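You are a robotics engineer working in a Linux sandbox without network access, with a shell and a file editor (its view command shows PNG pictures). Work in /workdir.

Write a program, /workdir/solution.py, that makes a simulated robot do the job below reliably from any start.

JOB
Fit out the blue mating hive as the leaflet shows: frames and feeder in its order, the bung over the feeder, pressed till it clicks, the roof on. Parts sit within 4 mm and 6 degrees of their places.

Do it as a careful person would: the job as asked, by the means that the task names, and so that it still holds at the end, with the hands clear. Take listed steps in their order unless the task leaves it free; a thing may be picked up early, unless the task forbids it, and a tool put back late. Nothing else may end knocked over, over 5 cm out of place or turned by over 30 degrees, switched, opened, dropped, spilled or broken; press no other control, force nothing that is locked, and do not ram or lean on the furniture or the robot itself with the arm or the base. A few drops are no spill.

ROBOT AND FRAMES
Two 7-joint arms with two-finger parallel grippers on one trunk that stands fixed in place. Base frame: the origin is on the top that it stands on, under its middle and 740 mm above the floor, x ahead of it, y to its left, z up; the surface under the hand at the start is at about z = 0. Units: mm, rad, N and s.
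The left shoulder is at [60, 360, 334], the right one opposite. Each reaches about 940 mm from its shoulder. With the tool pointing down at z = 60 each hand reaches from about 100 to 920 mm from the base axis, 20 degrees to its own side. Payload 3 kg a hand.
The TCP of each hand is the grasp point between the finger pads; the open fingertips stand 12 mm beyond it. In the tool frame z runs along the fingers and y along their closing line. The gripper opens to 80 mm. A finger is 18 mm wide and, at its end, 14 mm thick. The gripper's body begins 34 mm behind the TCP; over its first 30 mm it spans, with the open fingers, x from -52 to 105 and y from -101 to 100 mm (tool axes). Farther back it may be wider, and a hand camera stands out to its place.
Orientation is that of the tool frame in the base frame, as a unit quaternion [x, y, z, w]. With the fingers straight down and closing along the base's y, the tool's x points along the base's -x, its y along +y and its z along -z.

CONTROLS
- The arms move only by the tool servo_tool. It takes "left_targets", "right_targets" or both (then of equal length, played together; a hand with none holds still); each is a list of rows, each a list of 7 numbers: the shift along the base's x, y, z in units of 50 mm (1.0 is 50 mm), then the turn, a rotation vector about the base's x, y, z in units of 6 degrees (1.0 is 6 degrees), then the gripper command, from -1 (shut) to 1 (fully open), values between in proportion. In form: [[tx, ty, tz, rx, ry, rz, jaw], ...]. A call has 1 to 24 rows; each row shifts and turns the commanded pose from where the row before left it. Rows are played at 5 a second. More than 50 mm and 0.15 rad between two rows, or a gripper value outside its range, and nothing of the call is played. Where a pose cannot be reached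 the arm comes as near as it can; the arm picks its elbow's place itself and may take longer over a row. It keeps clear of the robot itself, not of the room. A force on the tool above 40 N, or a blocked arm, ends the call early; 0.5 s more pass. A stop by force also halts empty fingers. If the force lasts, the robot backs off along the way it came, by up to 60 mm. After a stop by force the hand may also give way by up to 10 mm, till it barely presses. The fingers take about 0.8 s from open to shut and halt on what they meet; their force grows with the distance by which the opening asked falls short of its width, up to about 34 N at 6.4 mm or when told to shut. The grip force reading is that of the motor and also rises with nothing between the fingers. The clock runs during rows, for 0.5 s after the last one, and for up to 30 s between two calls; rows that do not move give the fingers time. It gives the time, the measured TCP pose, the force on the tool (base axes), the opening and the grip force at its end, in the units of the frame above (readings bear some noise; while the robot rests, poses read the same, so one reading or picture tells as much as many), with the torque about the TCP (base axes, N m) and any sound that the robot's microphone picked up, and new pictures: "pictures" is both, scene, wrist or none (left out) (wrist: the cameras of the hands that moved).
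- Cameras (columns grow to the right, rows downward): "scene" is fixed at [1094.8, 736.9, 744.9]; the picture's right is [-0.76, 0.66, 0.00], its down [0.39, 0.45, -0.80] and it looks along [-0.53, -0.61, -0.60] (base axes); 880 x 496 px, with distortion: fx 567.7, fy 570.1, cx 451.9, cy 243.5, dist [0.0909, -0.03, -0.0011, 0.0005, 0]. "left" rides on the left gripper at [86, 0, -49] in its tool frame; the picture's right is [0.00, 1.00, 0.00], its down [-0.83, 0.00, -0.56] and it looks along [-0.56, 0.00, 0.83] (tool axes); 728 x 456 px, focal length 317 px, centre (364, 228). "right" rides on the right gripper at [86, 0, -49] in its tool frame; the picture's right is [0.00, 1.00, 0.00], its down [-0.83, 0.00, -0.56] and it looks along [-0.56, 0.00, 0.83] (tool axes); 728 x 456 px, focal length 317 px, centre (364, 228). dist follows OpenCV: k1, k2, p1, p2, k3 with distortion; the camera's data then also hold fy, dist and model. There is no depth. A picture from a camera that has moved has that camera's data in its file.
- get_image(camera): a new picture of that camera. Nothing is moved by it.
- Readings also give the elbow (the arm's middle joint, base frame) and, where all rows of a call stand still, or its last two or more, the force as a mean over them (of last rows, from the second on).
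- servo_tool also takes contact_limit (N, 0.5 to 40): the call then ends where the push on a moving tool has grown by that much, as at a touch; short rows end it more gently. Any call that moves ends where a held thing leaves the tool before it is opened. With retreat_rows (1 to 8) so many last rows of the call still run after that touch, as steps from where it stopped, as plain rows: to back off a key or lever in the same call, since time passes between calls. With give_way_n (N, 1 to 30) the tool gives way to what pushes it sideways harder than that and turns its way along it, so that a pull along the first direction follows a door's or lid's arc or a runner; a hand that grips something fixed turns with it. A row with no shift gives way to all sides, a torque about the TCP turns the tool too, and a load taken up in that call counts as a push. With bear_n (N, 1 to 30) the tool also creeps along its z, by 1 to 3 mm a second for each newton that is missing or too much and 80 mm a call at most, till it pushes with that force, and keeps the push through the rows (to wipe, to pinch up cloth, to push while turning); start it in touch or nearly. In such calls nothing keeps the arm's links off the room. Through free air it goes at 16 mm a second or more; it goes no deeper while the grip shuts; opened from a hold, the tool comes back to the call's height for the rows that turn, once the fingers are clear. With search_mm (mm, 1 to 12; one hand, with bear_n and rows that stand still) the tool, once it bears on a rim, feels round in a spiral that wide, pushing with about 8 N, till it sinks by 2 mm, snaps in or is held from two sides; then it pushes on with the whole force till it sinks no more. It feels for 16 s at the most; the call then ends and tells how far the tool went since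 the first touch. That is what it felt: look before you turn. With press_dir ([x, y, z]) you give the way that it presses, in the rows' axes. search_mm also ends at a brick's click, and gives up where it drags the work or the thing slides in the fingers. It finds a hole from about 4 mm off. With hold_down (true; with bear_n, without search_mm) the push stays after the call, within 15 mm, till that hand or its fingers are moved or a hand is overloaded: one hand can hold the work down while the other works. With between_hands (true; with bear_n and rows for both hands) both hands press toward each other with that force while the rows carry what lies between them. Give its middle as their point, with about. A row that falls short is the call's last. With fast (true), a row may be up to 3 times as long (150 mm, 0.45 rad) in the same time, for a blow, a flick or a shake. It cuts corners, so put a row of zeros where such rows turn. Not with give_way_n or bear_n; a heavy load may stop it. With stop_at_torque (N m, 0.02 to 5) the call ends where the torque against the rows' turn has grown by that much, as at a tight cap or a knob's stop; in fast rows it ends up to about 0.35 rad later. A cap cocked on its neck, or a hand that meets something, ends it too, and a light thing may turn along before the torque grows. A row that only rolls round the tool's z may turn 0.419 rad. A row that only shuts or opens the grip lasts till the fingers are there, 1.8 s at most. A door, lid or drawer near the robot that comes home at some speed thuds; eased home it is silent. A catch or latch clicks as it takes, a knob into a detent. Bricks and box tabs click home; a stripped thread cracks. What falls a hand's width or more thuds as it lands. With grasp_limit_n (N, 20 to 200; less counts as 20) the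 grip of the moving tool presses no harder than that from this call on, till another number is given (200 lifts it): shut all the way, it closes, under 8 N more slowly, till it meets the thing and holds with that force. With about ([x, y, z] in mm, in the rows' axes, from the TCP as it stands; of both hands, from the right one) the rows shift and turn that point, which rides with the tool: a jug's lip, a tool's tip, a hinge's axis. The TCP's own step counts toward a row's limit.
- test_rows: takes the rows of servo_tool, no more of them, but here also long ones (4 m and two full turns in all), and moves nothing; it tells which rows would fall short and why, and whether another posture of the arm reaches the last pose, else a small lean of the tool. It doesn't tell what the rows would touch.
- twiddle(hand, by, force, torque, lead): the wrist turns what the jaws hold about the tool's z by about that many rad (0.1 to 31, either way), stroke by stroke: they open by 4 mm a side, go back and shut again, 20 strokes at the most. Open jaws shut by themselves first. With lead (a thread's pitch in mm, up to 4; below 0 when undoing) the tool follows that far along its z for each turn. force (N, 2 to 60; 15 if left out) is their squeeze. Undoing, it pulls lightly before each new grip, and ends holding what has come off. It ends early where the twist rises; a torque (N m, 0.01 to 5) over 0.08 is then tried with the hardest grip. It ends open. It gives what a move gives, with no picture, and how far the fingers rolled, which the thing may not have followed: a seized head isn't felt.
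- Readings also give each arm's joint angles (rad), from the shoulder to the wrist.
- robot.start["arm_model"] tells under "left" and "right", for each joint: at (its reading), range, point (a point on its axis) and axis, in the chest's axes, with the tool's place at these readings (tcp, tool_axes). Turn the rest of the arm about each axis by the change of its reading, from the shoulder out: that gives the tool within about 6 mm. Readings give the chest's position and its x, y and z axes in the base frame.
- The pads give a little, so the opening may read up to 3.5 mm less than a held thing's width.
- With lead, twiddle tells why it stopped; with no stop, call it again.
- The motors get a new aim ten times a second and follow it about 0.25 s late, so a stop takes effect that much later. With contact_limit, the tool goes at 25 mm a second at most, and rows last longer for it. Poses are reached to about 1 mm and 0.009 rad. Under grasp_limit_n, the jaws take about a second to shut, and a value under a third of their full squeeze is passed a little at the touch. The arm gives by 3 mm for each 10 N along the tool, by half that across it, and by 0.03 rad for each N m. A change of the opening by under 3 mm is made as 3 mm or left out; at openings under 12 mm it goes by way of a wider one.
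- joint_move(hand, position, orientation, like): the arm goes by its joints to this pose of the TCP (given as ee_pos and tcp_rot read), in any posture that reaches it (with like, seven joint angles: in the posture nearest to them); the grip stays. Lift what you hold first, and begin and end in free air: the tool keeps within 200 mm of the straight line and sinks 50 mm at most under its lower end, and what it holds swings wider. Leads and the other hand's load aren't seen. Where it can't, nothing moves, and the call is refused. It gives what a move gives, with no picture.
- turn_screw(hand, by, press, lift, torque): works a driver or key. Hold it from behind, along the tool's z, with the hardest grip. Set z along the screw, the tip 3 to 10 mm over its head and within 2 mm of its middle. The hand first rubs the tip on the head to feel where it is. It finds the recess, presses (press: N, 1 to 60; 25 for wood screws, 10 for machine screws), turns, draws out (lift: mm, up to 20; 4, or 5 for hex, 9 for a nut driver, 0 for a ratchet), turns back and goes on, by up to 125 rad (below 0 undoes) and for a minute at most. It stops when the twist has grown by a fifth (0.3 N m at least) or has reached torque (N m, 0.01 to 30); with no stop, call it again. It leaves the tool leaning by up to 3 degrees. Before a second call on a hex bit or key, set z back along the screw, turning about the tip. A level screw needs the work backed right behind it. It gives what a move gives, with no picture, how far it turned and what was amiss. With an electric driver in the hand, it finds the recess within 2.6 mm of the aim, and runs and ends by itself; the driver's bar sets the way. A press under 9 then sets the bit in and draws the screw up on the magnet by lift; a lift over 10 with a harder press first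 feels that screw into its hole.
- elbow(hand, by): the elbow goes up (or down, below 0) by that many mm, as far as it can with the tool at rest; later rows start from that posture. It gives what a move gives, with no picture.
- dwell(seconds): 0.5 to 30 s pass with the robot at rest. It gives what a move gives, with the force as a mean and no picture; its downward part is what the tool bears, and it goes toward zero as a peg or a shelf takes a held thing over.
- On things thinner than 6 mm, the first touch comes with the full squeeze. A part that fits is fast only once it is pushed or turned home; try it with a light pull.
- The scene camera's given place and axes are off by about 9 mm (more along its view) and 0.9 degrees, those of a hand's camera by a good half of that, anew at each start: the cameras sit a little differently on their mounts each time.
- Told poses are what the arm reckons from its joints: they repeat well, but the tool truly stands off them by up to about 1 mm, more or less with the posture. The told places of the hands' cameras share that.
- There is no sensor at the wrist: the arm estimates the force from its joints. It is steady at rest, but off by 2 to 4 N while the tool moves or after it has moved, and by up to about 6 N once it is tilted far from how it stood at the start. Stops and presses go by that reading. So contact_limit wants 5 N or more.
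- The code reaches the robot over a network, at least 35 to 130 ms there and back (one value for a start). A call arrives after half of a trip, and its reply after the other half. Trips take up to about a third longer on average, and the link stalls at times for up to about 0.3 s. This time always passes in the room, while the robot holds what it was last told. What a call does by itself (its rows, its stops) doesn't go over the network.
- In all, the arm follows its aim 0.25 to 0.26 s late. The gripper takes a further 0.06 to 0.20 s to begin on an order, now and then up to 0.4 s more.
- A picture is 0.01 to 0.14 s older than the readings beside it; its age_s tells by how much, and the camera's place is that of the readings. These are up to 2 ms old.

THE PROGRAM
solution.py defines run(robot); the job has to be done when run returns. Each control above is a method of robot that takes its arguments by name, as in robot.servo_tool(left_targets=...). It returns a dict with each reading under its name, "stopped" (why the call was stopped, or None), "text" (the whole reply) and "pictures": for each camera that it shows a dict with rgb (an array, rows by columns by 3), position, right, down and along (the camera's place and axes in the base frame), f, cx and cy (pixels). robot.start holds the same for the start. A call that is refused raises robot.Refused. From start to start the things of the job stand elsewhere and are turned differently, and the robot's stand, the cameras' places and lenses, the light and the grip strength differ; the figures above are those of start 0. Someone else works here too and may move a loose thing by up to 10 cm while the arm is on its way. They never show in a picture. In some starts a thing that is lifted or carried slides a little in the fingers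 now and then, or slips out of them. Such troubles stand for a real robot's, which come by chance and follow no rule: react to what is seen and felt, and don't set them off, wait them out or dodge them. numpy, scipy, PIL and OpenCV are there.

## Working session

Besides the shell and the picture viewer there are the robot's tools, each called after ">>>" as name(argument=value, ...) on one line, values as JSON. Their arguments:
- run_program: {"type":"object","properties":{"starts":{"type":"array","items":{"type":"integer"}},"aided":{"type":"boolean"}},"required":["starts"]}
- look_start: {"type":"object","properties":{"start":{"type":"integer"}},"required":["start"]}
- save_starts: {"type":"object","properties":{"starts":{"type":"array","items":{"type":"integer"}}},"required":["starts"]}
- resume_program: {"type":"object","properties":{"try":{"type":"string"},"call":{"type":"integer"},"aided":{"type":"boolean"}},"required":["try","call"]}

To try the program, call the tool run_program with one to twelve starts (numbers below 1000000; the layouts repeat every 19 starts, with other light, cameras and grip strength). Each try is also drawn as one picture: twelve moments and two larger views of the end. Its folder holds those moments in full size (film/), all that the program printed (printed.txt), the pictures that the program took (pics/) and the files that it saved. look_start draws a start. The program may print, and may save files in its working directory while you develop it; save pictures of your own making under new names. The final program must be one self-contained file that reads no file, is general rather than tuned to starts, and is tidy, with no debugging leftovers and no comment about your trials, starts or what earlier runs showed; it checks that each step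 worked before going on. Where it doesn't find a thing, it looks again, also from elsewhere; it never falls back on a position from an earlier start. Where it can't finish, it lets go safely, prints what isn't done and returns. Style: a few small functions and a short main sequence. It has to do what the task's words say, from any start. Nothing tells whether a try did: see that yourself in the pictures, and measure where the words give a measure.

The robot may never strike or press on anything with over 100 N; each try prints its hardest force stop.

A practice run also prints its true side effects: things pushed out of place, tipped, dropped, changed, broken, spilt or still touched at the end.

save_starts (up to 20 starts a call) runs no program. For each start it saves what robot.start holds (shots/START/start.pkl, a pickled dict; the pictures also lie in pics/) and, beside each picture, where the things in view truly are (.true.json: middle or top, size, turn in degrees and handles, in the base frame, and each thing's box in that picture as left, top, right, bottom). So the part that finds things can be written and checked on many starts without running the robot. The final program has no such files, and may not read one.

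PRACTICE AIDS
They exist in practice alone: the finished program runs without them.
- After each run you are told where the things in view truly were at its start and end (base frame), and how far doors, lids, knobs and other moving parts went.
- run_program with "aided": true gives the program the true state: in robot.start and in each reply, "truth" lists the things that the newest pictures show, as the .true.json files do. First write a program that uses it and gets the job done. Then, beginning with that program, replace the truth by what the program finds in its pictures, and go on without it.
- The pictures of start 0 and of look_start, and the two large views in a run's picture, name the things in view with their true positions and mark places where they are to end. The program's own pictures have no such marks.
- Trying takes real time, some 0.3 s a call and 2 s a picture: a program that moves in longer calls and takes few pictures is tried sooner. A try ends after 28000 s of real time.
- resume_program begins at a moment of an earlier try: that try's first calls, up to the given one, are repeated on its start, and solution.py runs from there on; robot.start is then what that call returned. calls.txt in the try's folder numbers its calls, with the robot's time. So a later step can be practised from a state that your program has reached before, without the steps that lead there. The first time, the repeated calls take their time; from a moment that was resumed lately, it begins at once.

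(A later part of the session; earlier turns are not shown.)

```bash
cd /workdir; cat dev/build.py; cat src/s1_geom.py src/s2_parts.py
```

```text
# python3 dev/build.py [final | only=<layout>:<i,j,..>;... | state=<file>]
import sys,glob,base64,pickle
src=''.join(open(f).read() for f in sorted(glob.glob('/workdir/src/s[1-9]*.py')))
if 'final' not in sys.argv:
    cfg=''
    for a in sys.argv[1:]:
        k,v=a.split('=',1)
        if k=='only':
            for item in v.split(';'):
                l,ids=item.split(':'); key=0 if l=='*' else round(pickle.load(open(f'/workdir/shots/{l}/start.pkl','rb'))['left_ee_pos'][1])
                cfg+=f"DEV['ONLY'][{key}]={[int(i) for i in ids.split(',') if i]}\n"
        if k=='drop': cfg+=f"DEV['DROP']=[{v}]\n"
        if k in('cycles','rows'): cfg+=f"DEV['{k.upper()}']={v}\n"
        if k=='test': cfg+=f"DEV['TEST']={open(v).read()!r}\n"
        if k=='seed': cfg+=f"DEV['SEED']={v}\n"
        if k=='repeat': cfg+=f"DEV['REPEAT'],DEV['ERR']={v}\n"
        if k=='state': cfg+=f"DEV['STATE']={base64.b64encode(open(v,'rb').read())!r}\n"
    src+=open('/workdir/dev/hook.py').read().replace('#DEVCONFIG\n',cfg)
open('/workdir/solution.py','w').write(src); compile(src,'s','exec'); print(len(src.splitlines()),'lines')
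"""Fits out the mating hive: floor slide, entrance block, frames, crown board, queen cage, bung, roof.

Things are found by fitting models of their edges to the hand cameras' pictures. A held part is lined
up with its place in one picture that shows both. Poses are 4 x 4 matrices; units are mm and degrees.
"""
from bisect import bisect
from collections import Counter
from contextlib import suppress
from dataclasses import dataclass, field, replace
from functools import cache
from itertools import chain, pairwise, product, repeat

import cv2
import numpy as np
from scipy.spatial import ConvexHull
from scipy.spatial.transform import Rotation

inv = np.linalg.inv
norm = np.linalg.norm


class Setback(Exception):
    """A step did not work."""


class NoRoom(Setback):
    """The hands have no way to take a part or to put it down."""


# ---------------------------------------------------------------- poses

def pose(x=0., y=0., z=0., yaw=0., pitch=0., roll=0.):
    T = np.eye(4)
    T[:3, :3] = Rotation.from_euler('ZYX', [yaw, pitch, roll], degrees=True).as_matrix()
    T[:3, 3] = x, y, z
    return T


def twist(step):
    """The pose for a shift and a rotation vector."""
    T = np.eye(4)
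    T[:3, :3] = cv2.Rodrigues(np.radians(step[3:]))[0]
    T[:3, 3] = step[:3]
    return T


def step_between(A, B):
    """The shift and the rotation vector, in the base's axes, that lead from pose A to pose B."""
    turn = Rotation.from_matrix(B[:3, :3] @ A[:3, :3].T)
    return np.r_[B[:3, 3] - A[:3, 3], turn.as_rotvec(degrees=True)]


def close(A, B, distance, angle):
    step = step_between(A, B)
    return norm(step[:3]) <= distance and norm(step[3:]) <= angle


def apply(T, points):
    return np.asarray(points, float) @ T[:3, :3].T + T[:3, 3]


def heading(T):
    return np.degrees(np.arctan2(T[1, 0], T[0, 0]))


def tilt(T):
    return np.degrees(np.arccos(np.clip(T[2, 2], -1, 1)))


def wrap(angle):
    return (angle + 180) % 360 - 180


def raised(T, height):
    return pose(z=height) @ T


def unspun(T):
    """The pose of a round thing, spun about its axis till its y is level."""
    return pose(*T[:3, 3], np.degrees(np.arctan2(T[1, 2], T[0, 2])), tilt(T))


DOWN = pose(pitch=180)


def tool(x, y, z, yaw=0., lean=0., roll=0.):
    """A tool pose. At yaw 0 the camera is on the robot's side; a lean above 0 lifts the camera."""
    return pose(x, y, z, yaw, lean, roll) @ DOWN


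def tool_angles(T):
    return Rotation.from_matrix((T @ DOWN)[:3, :3]).as_euler('ZYX', degrees=True)


# ---------------------------------------------------------------- shapes

XY, XZ, YZ = (0, 1, 2), (0, 2, 1), (1, 2, 0)


def prism(outline, low, high, axes=XY):
    corners = np.zeros((2, len(outline), 3))
    corners[:, :, axes[:2]] = outline
    corners[:, :, axes[2]] = [[low], [high]]
    return corners


def rectangle(x0, x1, y0, y1):
    return [(x0, y0), (x1, y0), (x1, y1), (x0, y1)]


def circle(x, radius):
    return [(x + radius * np.cos(a), radius * np.sin(a)) for a in np.arange(24) * np.pi / 12]


def tongue(half, length, cut_x, cut_y):
    """Outline of a plate whose leading corners are cut off."""
    right = [(half, 0), (half, length - cut_y), (half - cut_x, length)]
    return right + [(-x, y) for x, y in right[::-1]]


def box(x0, x1, y0, y1, z0, z1):
    return prism(rectangle(x0, x1, y0, y1), z0, z1)


def cone(low, high, low_radius, high_radius):
    return np.array([prism(circle(0, r), z, z)[0] for z, r in ((low, low_radius), (high, high_radius))])


def loop(outline, level, axes=XY):
    ring = prism(outline, level, level, axes)[0]
    return list(zip(ring, np.roll(ring, -1, 0)))


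class Shape:
    """Convex solids, whose edges count where they form the outline, and lines that count on a face.

    Cores are solids that have no edges to look for but the given rims. Bulk only takes room and hides things.
    """

    def __init__(self, solids, lines=(), colour=None, spacing=4., cores=(), rims=(), bulk=()):
        self.solids, self.lines, self.colour, self.outlined = solids, lines, colour, len(solids) + len(cores)
        bodies = [s.reshape(-1, 3) for s in [*solids, *cores, *bulk]]
        self.corners = np.concatenate(bodies)
        self.middle = (self.corners.min(0) + self.corners.max(0)) / 2
        self.radius = norm(self.corners[:, :2], axis=1).max()
        self.planes = [np.unique(ConvexHull(b).equations.round(6), axis=0) for b in bodies]
        edges = [(a, b, True) for a, b in lines] + [(a, b, False) for a, b in rims]
        for low, high in solids:
            for starts, ends in ((low, np.roll(low, -1, 0)), (high, np.roll(high, -1, 0)), (low, high)):
                edges += [(a, b, False) for a, b in zip(starts, ends)]
        samples = []
        for a, b, marked in edges:
            a, way = np.array(a, float), np.subtract(b, a)
            count = max(1, int(norm(way) / spacing))
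            samples += [(a + way * (k + .5) / count, way / norm(way), marked) for k in range(count)]
        self.points, self.tangents, self.marked = map(np.array, zip(*samples))

    def entry(self, T, eye, targets, bodies=None):
        """How far along each ray from eye (0) to its target (1) the shape begins; inf for a miss."""
        back = inv(T)
        eye = apply(back, eye)
        rays = apply(back, targets) - eye
        first = np.full(len(rays), np.inf)
        for planes in self.planes[:bodies]:
            slope = planes[:, :3] @ rays.T + 1e-12
            cross = -(planes[:, :3] @ eye + planes[:, 3])[:, None] / slope
            enter = np.where(slope < 0, cross, 0).max(0)
            leave = np.where(slope > 0, cross, np.inf).min(0)
            first = np.minimum(first, np.where(enter < leave, enter, np.inf))
        return first

    def tops(self, points):
        """The height of the shape over these points; -inf beside it."""
        return 1e6 * (1 - self.entry(np.eye(4), [0, 0, 1e6], points * [1, 1, 0]))

    def gap(self, T, points):
        """The least distance, up to 30, of the points from the shape and from the room beneath it."""
        corners = apply(T, self.corners)
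        (x0, y0, _), (x1, y1, z1), (x, y, z) = corners.min(0) - 30, corners.max(0) + 30, points.T
        near = points[(x > x0) & (x < x1) & (y > y0) & (y < y1) & (z < z1)]
        if not len(near):
            return 30
        local = (near - T[:3, 3]) @ T[:3, :3]
        sides = [p[p[:, :3] @ T[2, :3] > -.5] for p in self.planes]
        return min((p[:, :3] @ local.T + p[:, 3:]).max(0).min(initial=30) for p in sides)

    def lying(self, turn):
        """Its pose when it is turned like this and rests on the plane z = 0, its middle over the origin."""
        corners = apply(turn, self.corners)
        x, y, _ = (corners.min(0) + corners.max(0)) / 2
        return pose(-x, -y, -corners[:, 2].min()) @ turn


def hive_shape():
    walls = [box(-134, 134, -78, -69.3, 12, 157), box(-134, 134, 69.3, 78, 12, 157),
             box(-134, -124.8, -78, 78, 12, 157), box(124.8, 134, -78, 78, 12, 157)]
    lining = [box(-134, 134, -78, -58, 12, 138), box(-134, 134, 58, 78, 12, 138), box(-134, 134, -78, 78, 12, 20),
              box(-134, -118, -78, 78, 12, 150), box(118, 134, -78, 78, 12, 150)]
    rim = loop(rectangle(-134, 134, -78, 78), 157) + loop(rectangle(-124.8, 124.8, -69.3, 69.3), 157)
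    notches = [((x + side, 58 * end, 149.5), (x + side, 67.5 * end, 149.5))
               for x, side, end in product(range(-90, 91, 36), (-9.5, 9.5), (-1, 1))]
    landing = rectangle(28.4, 112, -95.5, -78)
    front = (loop(rectangle(-76.2, 76.2, 20.2, 29.5), -78, XZ) + loop(rectangle(34.6, 105.8, 44, 61.6), -78, XZ)[1:]
             + loop(landing, 38) + loop(landing, 44))
    return Shape(walls + [prism(landing, 38, 44)], rim + notches + front, 'blue', 4, lining)


def frame_shape(colour):
    """The top bar's short ends alone tell where it is lengthwise, so they count three times."""
    bar, trough = rectangle(-9, 9, -67, 67), rectangle(-11.8, 11.8, -53, 53)
    solids, sides, ends = [prism(bar, -10, 0)], loop(bar, 0)[1::2], 2 * (loop(bar, 0) + loop(bar, -10))[::2]
    if colour != 'green':
        return Shape(solids, sides, colour, 3, rims=ends, bulk=[box(-8, 8, -53, 53, -94, -10)])
    return Shape(solids, sides + loop(rectangle(-5.35, 5.35, -19.8, 19.8), 0), colour, 3, [prism(trough, -30, -11.5)],
                 ends + loop(trough, -11.5), [prism(trough, -94, -30)])


def crown_shape():
    lines = (loop(rectangle(-43, -29, -17.5, 17.5), 8) + loop(circle(90, 13), 8)
             + loop(rectangle(11.3, 25.8, -34, 34), 28) + loop(rectangle(-124, 124, -68.5, 68.5), 8))
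    return Shape([box(-124, 124, -68.5, 68.5, 0, 8), box(11.3, 25.8, -34, 34, 8, 28)], lines, 'wood')


def fitted_crown_shape():
    """In the hive the board's outer edges cannot be told from the hive's, so its two openings stand for it."""
    slot, hole = rectangle(-43, -29, -17.5, 17.5), circle(90, 13)
    ring = [prism([a[:2], b[:2], d[:2], c[:2]], 0, 8) for (a, b), (c, d) in zip(loop(hole, 0), loop(circle(90, 25), 0))]
    bars = [box(*xs, -68.5, 68.5, 0, 8) for xs in ((-124, -43), (-29, 76), (104, 124))]
    rails = [box(-124, 124, *ys, 0, 8) for ys in ((-68.5, -17.5), (17.5, 68.5))]
    return Shape([], colour='wood', spacing=1.5, cores=[*ring, *bars, *rails, box(11.3, 25.8, -34, 34, 8, 28)],
                 rims=[edge for outline in (slot, hole) for z in (0, 8) for edge in loop(outline, z)])


def roof_shape():
    gable = [(-92, 22), (92, 22), (92, 24), (0, 57), (-92, 24)]
    lines = (loop(rectangle(-60, 60, -7.7, 7.7), 78) + [((-146, 0, 57), (146, 0, 57))]
             + loop(gable, -146, YZ)[2:4] + loop(gable, 146, YZ)[2:4] + loop(rectangle(-146, 146, -92, 92), 24)[::2])
    return Shape([prism(gable, -146, 146, YZ), box(-60, 60, -7.7, 7.7, 54, 78), box(-140, 140, -86, 86, 0, 22)],
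                 lines, 'metal')


SLIDE = Shape([prism(tongue(75.5, 130, 3.4, 8), 0, 7.2), box(-40, 40, -5, 0, 0, 13), box(-6, 6, -46, -5, 0, 21.5)],
              colour='white', spacing=3)
BLOCK = Shape([prism(tongue(35, 19, 2.6, 3), 9.5, 13), prism(tongue(35, 16.6, 2.6, 1), 9.5, 16),
               box(-35, 10, 0, 18.5, 0, 9.5), box(26, 35, 0, 18.5, 0, 9.5), box(-38.8, 38.8, -4, 0, 9.5, 20),
               box(-6, 6, -28.8, -4, 0, 17.8)], colour='red', spacing=2)
CAGE = Shape([box(-6.5, 6.5, -17, 17, 0, 52.5), box(-11, 11, -22, 22, 52.5, 55.4), box(-6.2, 6.2, -16, 16, 55.4, 72)],
             colour='orange', spacing=2)
BUNG = Shape([cone(0, 8, 11, 12.5), cone(8, 20, 17, 17), cone(20, 22, 17, 15.7)], loop(circle(0, 11), 0), 'brown', 2)
STAND = Shape([box(5, 75, -24, 24, 18, 66), box(-80, 80, -28, 28, 10, 18)],
              loop(rectangle(5, 75, -24, 24), 66) + loop(rectangle(-80, 80, -28, 28), 18), 'wood', 3)
RACK_BAY = Shape([box(-24, 24, -73, -54, -116, -11), box(-24, 24, 54, 73, -116, -11)])
HIVE_BULK = Shape([box(-134, 134, -78, 78, 0, 157), box(28, 112, -96, -78, 0, 44)])
LANE = np.mgrid[-85:86:10, -290:-100:10, 15:16].reshape(3, -1).T    # the slide's way to the hive

FINGER = Shape([box(-11, 11, -2, 17, -14, 14), prism([(3, -14), (17, -14), (33, -45), (3, -45)], -13, 13, YZ)])
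HAND = Shape([box(-23, 23, -101, 101, -105, -34), box(-8, 8, -101, 101, -105, -34), box(-52, 32, -18, 18, -80, -42),
              box(70, 105, -15, 15, -85, -48), box(30, 70, -15, 15, -85, -60), box(-55, 55, -55, 55, -230, -105)],
             spacing=9)
WRIST = Shape([prism(circle(88, 55), -110, 110, XZ)], spacing=30)
FINGERTIP = Shape([box(-9, 9, 0, 14, -3, 12), box(-12, 12, 0, 29, -34, -22)], spacing=6)


# ---------------------------------------------------------------- things

@dataclass(eq=False)
class Handle:
    """Two faces by which a part is taken, in the axes of the ground that the part lies on."""
    tips: tuple                         # where the fingertips go
    width: float
    opening: float                      # of the fingers on their way to it
    yaws: tuple = (90, -90)
    leans: tuple = (0, 15, -15, 28)
    rises: tuple = (0,)                 # how much higher it may be gripped where room is short
    cants: tuple = (0,)                 # sideways tilts of the hand that the part follows when it is gripped
    lie: np.ndarray = field(default_factory=pose)
    fallen: Shape = None                # the part as it lies, if that is not upright
    misses: int = 0                     # how often the fingers failed to get it

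    def holds(self):
        """Poses of the tool in the part's axes, each after how much it is disliked."""
        for yaw, lean, rise in product(self.yaws, self.leans, self.rises):
            length = 12 * np.cos(np.radians(lean)) + 9 * abs(np.sin(np.radians(lean)))
            hold = inv(self.lie) @ raised(tool(*self.tips, yaw, lean), length + rise)
            yield abs(lean) / 2 + 2 * rise + self.width / 2 + 25 * self.misses, hold


@cache
def toppled(shape, spin, pitch):
    """The pose of a shape that has fallen over in this way, and the shape that it has then."""
    lie = shape.lying(pose(pitch=pitch) @ pose(yaw=spin))
    solids, lines = [[apply(lie, piece) for piece in pieces] for pieces in (shape.solids, shape.lines)]
    return lie, Shape(solids, lines, shape.colour, 2)


def fallen(shape, spin, pitch, pinch, width):
    """The handle at a point of a part that has fallen over."""
    lie, lying = toppled(shape, spin, pitch)
    x, _, z = apply(lie, pinch)
    low = max(2.5, z - 12)
    return Handle((x, 0, low), width, width + 20, (0, 180), (62, 48, 35, 0, -28, -45), (0, max(3, z - 5 - low)),
                  lie=lie, fallen=lying)


@dataclass(eq=False)
class Thing:
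    """Something on the table. Its pose T follows its parent, which is an arm, another thing or none."""
    name: str
    shape: Shape
    floor: float            # the height of its origin when it stands on its mat
    turn: int               # the turn after which it looks the same
    handles: tuple = ()     # it is fitted by the first
    local = None
    parent = None

    @property
    def T(self):
        return self.local if self.parent is None else self.parent.T @ self.local

    def put(self, T, parent=None):
        self.parent, self.local = parent, T if parent is None else inv(parent.T) @ T

    def forms(self):
        """The ways in which it can lie, upright first: the shape that it has then, and its pose in that shape."""
        return ({self.shape: np.eye(4)} | {h.fallen: h.lie for h in self.handles if h.fallen}).items()

    def form(self, T):
        return min(self.forms(), key=lambda form: tilt(T @ inv(form[1])))

    def upright(self):
        return self.form(self.T)[0] is self.shape

    def flat(self):
        return pose(*self.T[:2, 3], self.floor, heading(self.T))


@dataclass(eq=False)
class Part(Thing):
    """A thing that is fitted into its host."""
    host: Thing = None
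    seat: np.ndarray = None
    depth: float = 0        # how far it goes into the host
    stops: tuple = ()       # two distances from the seat at which it is lined up
    way: tuple = (0, 0, 1)  # the way out of the host
    short: float = 0        # the last of its way, which the fingertips push
    droop: float = 0        # how far it may swing down about its handle
    peg: bool = False       # it goes into a hole that can be felt for
    fitted: Shape = None    # what is seen of it in its seat, if that is not its shape
    home: np.ndarray = None
    astray: bool = False    # it has to be looked for

    def hold(self):
        return next(self.handles[0].holds())[1]

    def seats(self):
        return [self.seat @ pose(yaw=yaw) for yaw in range(0, 360, max(self.turn, 60)) if self.host]

    def outside(self, seat, distance):
        """Its pose at a distance before a seat."""
        return self.host.T @ pose(*np.multiply(self.way, distance)) @ seat

    def distance(self, seat):
        """How far it still has to go into its host."""
        return (apply(inv(self.host.T), self.T[:3, 3]) - seat[:3, 3]) @ self.way

    def settle(self, leeway=3):
        """Tells whether it is in its seat; if so, it goes with its host from now on."""
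        for seat in self.seats():
            goal = self.outside(seat, 0)
            if abs(self.distance(seat)) < 2.5 and close(self.T, goal, leeway, 5):
                self.put(goal, self.host)
                self.floor, self.shape = goal[2, 3], self.fitted or self.shape
                return True
        return False


def frame(hive, x, colour):
    name, grip = ('feeder', 10) if colour == 'green' else (f'{colour} frame', 13.5)
    bar = Handle((0, 0, -grip), 18, 23.5, rises=(0, grip - 8), cants=(0, 5, -5, 9, -9, 12, -12))
    return Part(name, frame_shape(colour), 116, 180, [bar], hive, pose(x, 0, 150), 8, (125, 24))


def drawer_handles(y, lean, *others):
    """A hand gets a part into the hive's front at one lean only; elsewhere it is free, also to take other faces."""
    free = [((0, y, 2.5), 12, 32, (90, -90)), *others]
    return [Handle((0, y, 2.5), 12, 32, [90], [lean]), *(Handle(*faces, (0, 15, -15, 28, -28)) for faces in free)]


class Kit:
    """The hive and its parts, as the leaflet shows them."""

    def __init__(self):
        walls = [Handle((0, y, 116), 20, 50, (0, 180), [0]) for y in (68, -68)]
        hive = self.hive = Part('hive body', hive_shape(), 0, 180, walls)
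        handles = drawer_handles(-35, -20, ((0, -18, 2.5), 12, 32, (90, -90)), ((0, -23, 9), 46, 62, (0, 180)))
        self.slide = Part('floor slide', SLIDE, 10, 360, handles,
                          hive, pose(0, -78, 21.3), 130, (162, 139), (0, -1, 0), short=13, droop=30)
        handles = drawer_handles(-21, -28, ((0, -5, 2.5), 47.5, 66, (0, 180)), ((-22, 7.3, 2.5), 22.8, 40, (0, 180)))
        handles += [fallen(BLOCK, -90, pitch, (0, -21, 9), 12) for pitch in (90, 163)]
        self.block = Part('entrance block', BLOCK, 10, 360, handles,
                          hive, pose(70.2, -78, 44.8), 19, (48, 27), (0, -1, 0), short=13, droop=30)
        self.frames = [frame(hive, 36 * k - 90, colour)
                       for k, colour in enumerate(('yellow', 'brown', 'brown', 'yellow', 'yellow', 'green'))]
        self.crown = Part('crown board', crown_shape(), 10, 360, [Handle((18.5, 0, 11), 14.5, 36)],
                          hive, pose(z=150), 7, (100, 18), fitted=fitted_crown_shape())
        handles = [Handle((0, 0, 58), 12.4, 32), fallen(CAGE, 90, 84.5, (0, 0, 69), 12.4),
                   fallen(CAGE, 0, 85, (0, 0, 69), 32), fallen(CAGE, 0, 85, (0, 0, 54), 44)]
        self.cage = Part('queen cage', CAGE, 11, 180, handles,
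                         self.crown, pose(-36, 0, -44.5), 52.5, (90, 62), peg=True)
        tipped, rolling, upturned = (fallen(BUNG, 0, pitch, (0, 0, 15), 34) for pitch in (53, 90, 180))
        by_its_ends = replace(rolling, tips=(0, 0, 5), width=22, opening=36, yaws=(90, -90), leans=(0, 20, -20))
        handles = [Handle((0, 0, 10.5), 34, 52, range(0, 360, 30), rises=(0, 2)),
                   tipped, rolling, upturned, by_its_ends]
        self.bung = Part('bung', BUNG, 21, 1, handles, self.crown, pose(90), 8, (50, 20), peg=True)
        self.roof = Part('roof', roof_shape(), 11, 180, [Handle((0, 0, 60), 15.5, 36, (0, 180))],
                         hive, pose(z=147), 12, (60, 25))
        self.parts = [self.slide, self.block, *self.frames, self.crown, self.cage, self.bung, self.roof]
        self.stand = Thing('stand', STAND, 0, 360)
        self.things = [hive, *self.parts, self.stand]
        self.mat = None     # about where the slide lay at first

    def placed(self, *but):
        """Shape and pose of all things whose place is known."""
        return [(t.shape, t.T) for t in self.things if t.local is not None and t not in but]

    def room(self, points, *but):
        """How far the points keep from all things."""
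        return min([30] + [shape.gap(T, points) for shape, T in self.placed(*but)])
```

```bash
cd /workdir; cat src/s3_see.py src/s4_arm.py
```

```text
# ---------------------------------------------------------------- seeing

# The ranges of log(red / green), log(blue / green) and log(green).
COLOURS = {'blue': [(-.7, .08), (-.22, .7), (2, 6)], 'white': [(-.04, .2), (-.32, .05), (4.9, 6)],
           'red': [(.72, 2), (-.5, 0), (2, 6)], 'orange': [(.56, 1.5), (-2, -.55), (3, 6)],
           'yellow': [(0, .28), (-1.6, -.55), (4.6, 6)], 'green': [(-1.5, -.25), (-1.6, -.35), (2, 6)],
           'brown': [(.28, .65), (-.54, -.05), (2, 4.5)], 'wood': [(.28, .62), (-1, -.48), (3.5, 6)],
           'metal': [(-.1, .27), (-.44, .1), (2, 6)]}


def likeness(rgb, colour):
    """0 to 1 for each pixel: how well it suits the named colour."""
    r, g, b = np.moveaxis(np.log(rgb + 6), -1, 0)
    fits = [np.clip(1 + np.minimum(value - low, high - value) / fade, 0, 1)
            for value, (low, high), fade in zip((r - g, b - g, g), COLOURS[colour], (.08, .12, .3))]
    return fits[0] * fits[1] * fits[2]


class View:
    """One picture of a hand camera, with the poses of the tool and of the camera (eye)."""

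    def __init__(self, picture, tool_pose, mount, opening, slack=(.5, .15)):
        self.rgb, self.slack = picture['rgb'].astype(np.float32), slack
        self.focus, self.centre = picture['f'], np.array([picture['cx'], picture['cy']]) - .5
        self.tool, self.eye = tool_pose, tool_pose @ mount
        self.area = (180, 760), (self.eye[1, 3] - 560, self.eye[1, 3] + 560)
        self.fingers = [(FINGER, tool_pose @ pose(yaw=turn) @ pose(y=opening / 2)) for turn in (0, 180)]

    def project(self, points, eye):
        local = apply(inv(eye), points)
        return local[..., :2] / np.maximum(local[..., 2:], 1) * self.focus + self.centre

    def inside(self, pixels):
        return ((pixels > 4) & (pixels < np.array(self.rgb.shape[1::-1]) - 5)).all(-1)

    def sample(self, pixels):
        pixels = pixels.astype(np.float32)
        return cv2.remap(self.rgb, pixels[..., 0], pixels[..., 1], cv2.INTER_LINEAR, None, cv2.BORDER_REPLICATE)

    def shows(self, points, eye, blockers):
        """Which of the points are in the picture and hidden by nothing."""
        shown = self.inside(self.project(points, eye)) & ((points - eye[:3, 3]) @ eye[:3, 2] > 20)
        limit = 1 - .8 / norm(points - eye[:3, 3], axis=1)
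        for shape, T in [*blockers, *self.fingers]:
            shown[shown] = shape.entry(T, eye[:3, 3], points[shown]) > limit[shown]
        return shown


def visible_edges(view, eye, shape, T, blockers):
    """The shape's edge points that this view should show: index, pixel, outward normal, on the outline."""
    points = apply(T, shape.points)
    index = np.flatnonzero(view.shows(points, eye, [(shape, T), *blockers]))
    points = points[index]
    pixels = view.project(points, eye)
    along = view.project(points + shape.tangents[index] @ T[:3, :3].T, eye) - pixels
    grain = norm(points - eye[:3, 3], axis=1) / view.focus
    normals = along @ [[0, 1], [-1, 0]] / (norm(along, axis=1, keepdims=True) + 1e-9)
    aside = normals @ eye[:3, :2].T * .7 * grain[:, None]
    before, behind = [np.isfinite(shape.entry(T, eye[:3, 3], points + s * aside, shape.outlined)) for s in (1, -1)]
    normals[before] *= -1
    outline = before != behind
    use = np.where(shape.marked[index], before & behind, outline) & (norm(along, axis=1) * grain > .25)
    return index[use], pixels[use], normals[use], outline[use]


def match_edges(view, eye, shape, T, blockers, reach):
    """Pairs model edge points with picture edges up to reach pixels off: index, pixel, normal, score.

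    Also counts the points that were looked for.
    """
    index, pixels, normals, outline = visible_edges(view, eye, shape, T, blockers)
    if not len(index):
        return index, pixels, normals, np.zeros(0), 0
    offsets = np.arange(-2 * reach - 8, 2 * reach + 9) / 2
    across = pixels[:, None] + offsets[:, None] * normals[:, None]
    along = (normals @ [[0, 1], [-1, 0]])[:, None]
    profile = sum(view.sample(across + s * along) for s in (-1.5, 0, 1.5)) / 3
    change = norm(profile[:, 4:] - profile[:, :-4], axis=2)
    before, step, after = change[:, 3:-5], change[:, 4:-4], change[:, 5:-3]
    contrast = step / (norm(profile[:, 6:-6], axis=2) + 60)
    suits = likeness(profile, shape.colour)
    border = np.where(outline[:, None], suits[:, 1:-11] * (1 - suits[:, 11:-1]), 0)
    score = np.sqrt(contrast) * (.25 + border) * np.exp(-(offsets[6:-6] / reach) ** 2)
    score *= (step >= before) & (step > after) & (contrast > .035)
    pick = np.arange(len(index)), score.argmax(1)
    bend = np.minimum(before[pick] - 2 * step[pick] + after[pick], -1e-6)
    shift = offsets[6:-6][pick[1]] + .25 * (before[pick] - after[pick]) / bend
    found = score[pick] > 0
    return index[found], (pixels + shift[:, None] * normals)[found], normals[found], score[pick][found], len(index)


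def solve(residuals, sigma, start, softness):
    """Robust least squares for parameters that have a zero-mean prior of the given spread."""
    x = start.copy()
    r = residuals(x)
    J = np.array([(residuals(x + 1e-3 * e) - r) / 1e-3 for e in np.eye(len(x))]).T
    for _ in range(5):
        weighted = J.T / (1 + (r / softness) ** 2) ** 2 / (2 * softness) ** 2
        x -= np.linalg.solve(weighted @ J + np.diag(sigma ** -2.), weighted @ r + x / sigma ** 2)
        r = residuals(x)
    return x


@dataclass
class Guess:
    """A shape near the pose T, uncertain by sigma along and about the axes of a pivot."""
    shape: Shape
    T: np.ndarray
    sigma: tuple
    pivot: np.ndarray = None
    found: int = 0
    sought: int = 0
    score: float = 0

    def moved(self, step):
        pivot = self.T if self.pivot is None else self.pivot
        return pivot @ twist(step) @ inv(pivot) @ self.T

    @property
    def support(self):
        """The share of its edges that were found."""
        return self.found / (self.sought + 5)

    @property
    def clarity(self):
        """How plainly its edges show, by their contrast and colour."""
        return self.score / (self.sought + 5)


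def fit(views, guesses, blockers=(), reaches=(8, 5, 3, 2)):
    """Moves the guesses onto the pictures' edges; returns how the camera moved within its slack."""
    spreads = [np.repeat(views[0].slack, 3)] + [np.repeat((.3, .06), 3) / (1 if len(views) > 1 else 100)] * len(views)
    sigma = np.concatenate(spreads + [g.sigma for g in guesses])
    x = np.zeros(len(sigma))

    def unpack(x):
        shared, *steps = x.reshape(-1, 6)
        return ([v.eye @ twist(shared) @ twist(s) for v, s in zip(views, steps)],
                [g.moved(s) for g, s in zip(guesses, steps[len(views):])])

    def errors(x):
        eyes, poses = unpack(x)
        return [((views[i].project(apply(poses[j], guesses[j].shape.points[index]), eyes[i]) - pixels) * normals).sum(1)
                for (i, j), (index, pixels, normals, *_) in matches.items()]

    for reach in reaches:
        eyes, poses = unpack(x)
        placed = [(g.shape, T) for g, T in zip(guesses, poses)]
        matches = {(i, j): match_edges(views[i], eyes[i], *placed[j], [*placed[:j], *placed[j + 1:], *blockers], reach)
                   for i, j in product(range(len(views)), range(len(guesses)))}
        x = solve(lambda x: np.concatenate(errors(x)), sigma, x, reach / 2.5)
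    for ((_, j), (*_, scores, sought)), error in zip(matches.items(), errors(x)):
        guesses[j].found += (abs(error) < 1).sum()
        guesses[j].score += scores[abs(error) < 1].sum()
        guesses[j].sought += sought
    for guess, T in zip(guesses, unpack(x)[1]):
        guess.T = T
    return twist(x[:6])


@cache
def top_probes(shape):
    """Points on the shape's upper edges with their directions, and points on its upper faces."""
    on_top = (abs(shape.tops(shape.points * .998) - shape.points[:, 2]) < 1) | shape.marked
    edges = np.flatnonzero(on_top & (shape.points[:, 2] > shape.tops(shape.points * 1.002) - 1)
                           & (abs(shape.tangents[:, 2]) < .5))
    edges = edges[::max(1, len(edges) // 70)]
    faces = np.random.default_rng(0).uniform(shape.corners.min(0), shape.corners.max(0), (600, 3))
    faces[:, 2] = shape.tops(faces)
    faces = faces[np.isfinite(faces[:, 2])][:40]
    return shape.points[edges], np.arctan2(shape.tangents[edges, 1], shape.tangents[edges, 0]), faces


def rectified(view, xs, ys, z, colour):
    """Maps of a level plane: how well each cell suits an edge in 12 directions, and the colour."""
    pixels = view.project(np.stack(np.broadcast_arrays(xs[:, None], ys, z), -1), view.eye)
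    flat = view.sample(pixels)
    dx, dy = np.gradient(np.log(flat + 25), axis=(0, 1))
    xx, xy, yy = [(a * b).sum(2) for a, b in ((dx, dx), (dx, dy), (dy, dy))]
    shown = view.inside(pixels)
    even, odd = [cv2.blur(m * shown / (xx + yy + .02), (2, 2)) for m in (yy - xx, -2 * xy)]
    maps = [even * np.cos(a) + odd * np.sin(a) for a in np.arange(12) * np.pi / 6]
    return np.float32(maps + [likeness(flat, colour) * shown])


def search(view, shape, z, area, turn, count):
    """The likeliest poses of an upright shape at height z in an area; it repeats after the given turn."""
    cell = 1.6 + shape.radius / 80
    pad = int(shape.radius / cell) + 2
    xs, ys = [np.arange(low - pad * cell, high + pad * cell, cell) for low, high in area]
    edges, directions, faces = top_probes(shape)
    probes = np.vstack([edges, faces])
    levels, layers = np.unique(((probes[:, 2] - probes[:, 2].max()) / 6).round(), return_inverse=True)
    maps = [rectified(view, xs, ys, z + probes[layers == k, 2].mean(), shape.colour) for k in range(len(levels))]
    rows, columns = len(xs) - 2 * pad, len(ys) - 2 * pad
    best, best_yaw = np.zeros((2, rows, columns), np.float32)
    for yaw in np.arange(0, turn, np.degrees(1.6 * cell / shape.radius)):
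        cells = (apply(pose(yaw=yaw), probes)[:, :2] / cell).round().astype(int) + pad
        kinds = np.r_[((np.degrees(directions) + yaw) / 15).round().astype(int) % 12, [12] * len(faces)]
        sums = np.zeros((2, rows, columns), np.float32)
        for layer, kind, (i, j) in zip(layers, kinds, cells):
            sums[kind // 12] += maps[layer][kind, i:i + rows, j:j + columns]
        score = sums[0] * abs(sums[0]) * (sums[1] + 10)
        best_yaw[score > best] = yaw
        best = np.maximum(best, score)
    peaks = np.argwhere((best == cv2.dilate(best, np.ones((7, 7)))) & (best > .25 * best.max()))
    peaks = peaks[np.argsort(-best[tuple(peaks.T)])[:count]]
    return [pose(xs[i + pad], ys[j + pad], z, best_yaw[i, j]) for i, j in peaks]


def tint(view, shape, T, blockers):
    """How well the upper faces of a shape at T have its colour, as far as they are seen."""
    points = apply(T, top_probes(shape)[2])
    points = points[view.shows(points, view.eye, [(shape, T), *blockers])]
    if not len(points):
        return 0.
    return likeness(view.sample(view.project(points, view.eye)[None]), shape.colour).mean()


def covered_table(views, blockers, area):
    """The points of the table in an area that no view shows as bare wood, as far as they are seen."""
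    cells = np.mgrid[slice(*area[0], 3), slice(*area[1], 3), :1][..., 0].transpose(1, 2, 0).astype(float)
    seen, bare = np.zeros((2, *cells.shape[:2]), bool)
    for view in views:
        shown = view.shows(cells.reshape(-1, 3), view.eye, blockers).reshape(seen.shape)
        red, _, blue = np.moveaxis(np.log(view.sample(view.project(cells, view.eye)) + 6), -1, 0)
        seen |= shown
        bare |= shown & (red - blue > .7 * np.percentile((red - blue)[shown], 75)) if shown.any() else False
    return cells[cv2.morphologyEx(np.uint8(seen & ~bare), cv2.MORPH_OPEN, np.ones((5, 5))) > 0]


# ---------------------------------------------------------------- moving

POSTURE = [0, 0, 0, 2.2, 0, 1, 0]    # joint angles with the elbow up


class Arm:
    """One arm with its camera. All moves start from T, the pose that it last read."""

    def __init__(self, robot, name):
        self.robot, self.name, self.side = robot, name, 1 if name == 'left' else -1
        self.shoulder = np.array([60, 360 * self.side, 334])
        self.home = self.post(30, 480)
        self.jaw, self.load, self.handle, self.clicked = 1., None, None, False
        self.read(robot.start)
        picture = robot.start['pictures'][name]
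        eye = pose(*picture['position'])
        eye[:3, :3] = Rotation.from_matrix(np.transpose([picture[k] for k in ('right', 'down', 'along')])).as_matrix()
        self.mount, self.slack = inv(self.T) @ eye, (8, .6)

    def read(self, reply):
        self.opening, self.joints = reply[f'{self.name}_gripper_width'], reply[f'{self.name}_joint angles']
        self.clicked |= any(sound in str(reply.get('heard')) for sound in ('snap', 'click'))
        self.T = pose(*reply[f'{self.name}_ee_pos'])
        self.T[:3, :3] = Rotation.from_quat(reply[f'{self.name}_tcp_rot']).as_matrix()

    def look(self):
        picture = self.robot.get_image(camera=self.name)['pictures'][self.name]
        return View(picture, self.T, self.mount, self.opening, self.slack)

    def bearing(self, point):
        return np.degrees(np.arctan2(point[1] - self.shoulder[1], point[0] - self.shoulder[0]))

    def easy_yaw(self, point):
        """The yaw that puts the last joint in the middle of its range."""
        return self.bearing(point) - 45 * self.side

    def ease(self, T):
        """How far a pose lies within the arm's reach, clear of the other shoulder, and in the wrist's range."""
        x, y, z = apply(inv(T), self.shoulder)
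        span = np.hypot(np.hypot(x, y) - 88, z + 207)
        return min(708 - span, span - 185, norm(T[:2, 3] - self.shoulder[:2] * (1, -1)) - 225,
                   160 - abs(wrap(tool_angles(T)[0] - self.easy_yaw(T[:3, 3]))))

    def wrist(self, T):
        """Points on the wrist, which stands out from the tool's axis toward the shoulder."""
        x, y, _ = apply(inv(T), self.shoulder)
        return apply(T @ pose(z=-207, yaw=np.degrees(np.arctan2(y, x))), WRIST.points)

    def post(self, outward, distance):
        """A pose high above all things, at an angle and a distance from the shoulder."""
        return pose(*self.shoulder[:2], 0, outward * self.side) @ tool(distance, 0, 450, -45 * self.side)

    def aimed(self, target, distance, yaw, lean):
        """The pose from which the camera looks at a point."""
        T = tool(0, 0, 0, yaw, lean)
        T[:3, 3] = target - apply(T @ self.mount, [0, 0, distance])
        return T

    def line(self, start, goal, step, turn=8.):
        """Poses from start to goal; large turns go the way that the wrist can follow."""
        first, last = tool_angles(start), tool_angles(goal)
        change = wrap(last[0] - first[0])
        if abs(change) > 15:
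            now = self.bearing(self.T[:3, 3]) + self.side * np.degrees(self.joints[6])
            easy = self.easy_yaw(goal[:3, 3])
            change = easy + wrap(last[0] - easy) - now - wrap(first[0] - now)
        begin = np.r_[start[:3, 3], first]
        way = np.r_[goal[:3, 3] - start[:3, 3], change, last[1:] - first[1:]]
        count = int(max(norm(way[:3]) / step, abs(way[3:]).sum() / turn)) + 1
        return [tool(*(begin + way * k / count)) for k in range(1, count + 1)]

    def play(self, poses, **options):
        """Goes through the poses; tells whether nothing stopped it."""
        rows = [[*(step_between(A, B) / np.repeat((50, 6), 3)).tolist(), self.jaw]
                for A, B in zip([self.T, *poses], poses)]
        for k in range(0, len(rows), 24):
            reply = self.robot.servo_tool(**{f'{self.name}_targets': rows[k:k + 24]}, **options)
            self.read(reply)
            if self.load and self.opening < self.handle.width - 4:
                part, self.load = self.load, None
                part.put(part.T)
                part.astray = True
                raise Setback(f'the {part.name} slipped out')
            if reply['stopped']:
                return False
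        return True

    def follow(self, poses, **options):
        if not self.play([*poses, poses[-1]], **options) or not close(self.T, poses[-1], 15, 5):
            raise Setback(f'the {self.name} arm was held up')

    def move(self, goal, step=30):
        self.follow(self.line(self.T, goal, step))

    def feel(self, goal, step, force=9):
        """Moves in short steps till the goal or a touch; tells how far it is from the goal."""
        self.play(self.line(self.T, goal, step), contact_limit=force)
        return norm(goal[:3, 3] - self.T[:3, 3])

    def untwist(self):
        """Brings the joints into their usual posture; the tool ends where it is."""
        with suppress(self.robot.Refused):
            self.read(self.robot.joint_move(hand=self.name, position=self.T[:3, 3].tolist(), like=POSTURE,
                                            orientation=Rotation.from_matrix(self.T[:3, :3]).as_quat().tolist()))

    def set_opening(self, opening):
        self.jaw = opening / 40 - 1

    def fingers(self, opening):
        self.set_opening(opening)
        if not self.play([self.T]):    # a stop by force halts them
            self.play([self.T])

    def travel(self, goal, kit, *via):
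        """Goes up, across at the least height that clears all things, and down."""
        part = self.load
        load = [apply(part.local @ pose(z=-z), np.r_[part.shape.points, part.shape.corners])
                for z in (0, .7 * part.droop)] if part else []
        points = np.vstack([HAND.points, finger_points(self.opening), *load])

        def route(step, turn):
            return [self.T, *(T for leg in pairwise([self.T, *via, goal]) for T in self.line(*leg, step, turn))]

        def over(poses, height):
            return [raised(T, max(0, height - T[2, 3])) for T in poses]

        def clear(height):
            swept = np.vstack([np.r_[apply(T, points), self.wrist(T)] for T in over(sweep, height)])
            return swept[:, 2].min() > 22 and kit.room(swept, part) > 16

        sweep, (step, turn) = route(18, 6), (45, 8) if part else (60, 14)
        across = over(route(step, turn), bisect(range(500), False, key=clear))
        self.follow([*self.line(self.T, across[0], step), *across, across[-1], *self.line(across[-1], goal, 35)],
                    fast=not part)


def finger_points(opening):
    return np.vstack([apply(pose(yaw=turn) @ pose(y=opening / 2), FINGERTIP.points) for turn in (0, 180)])
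```

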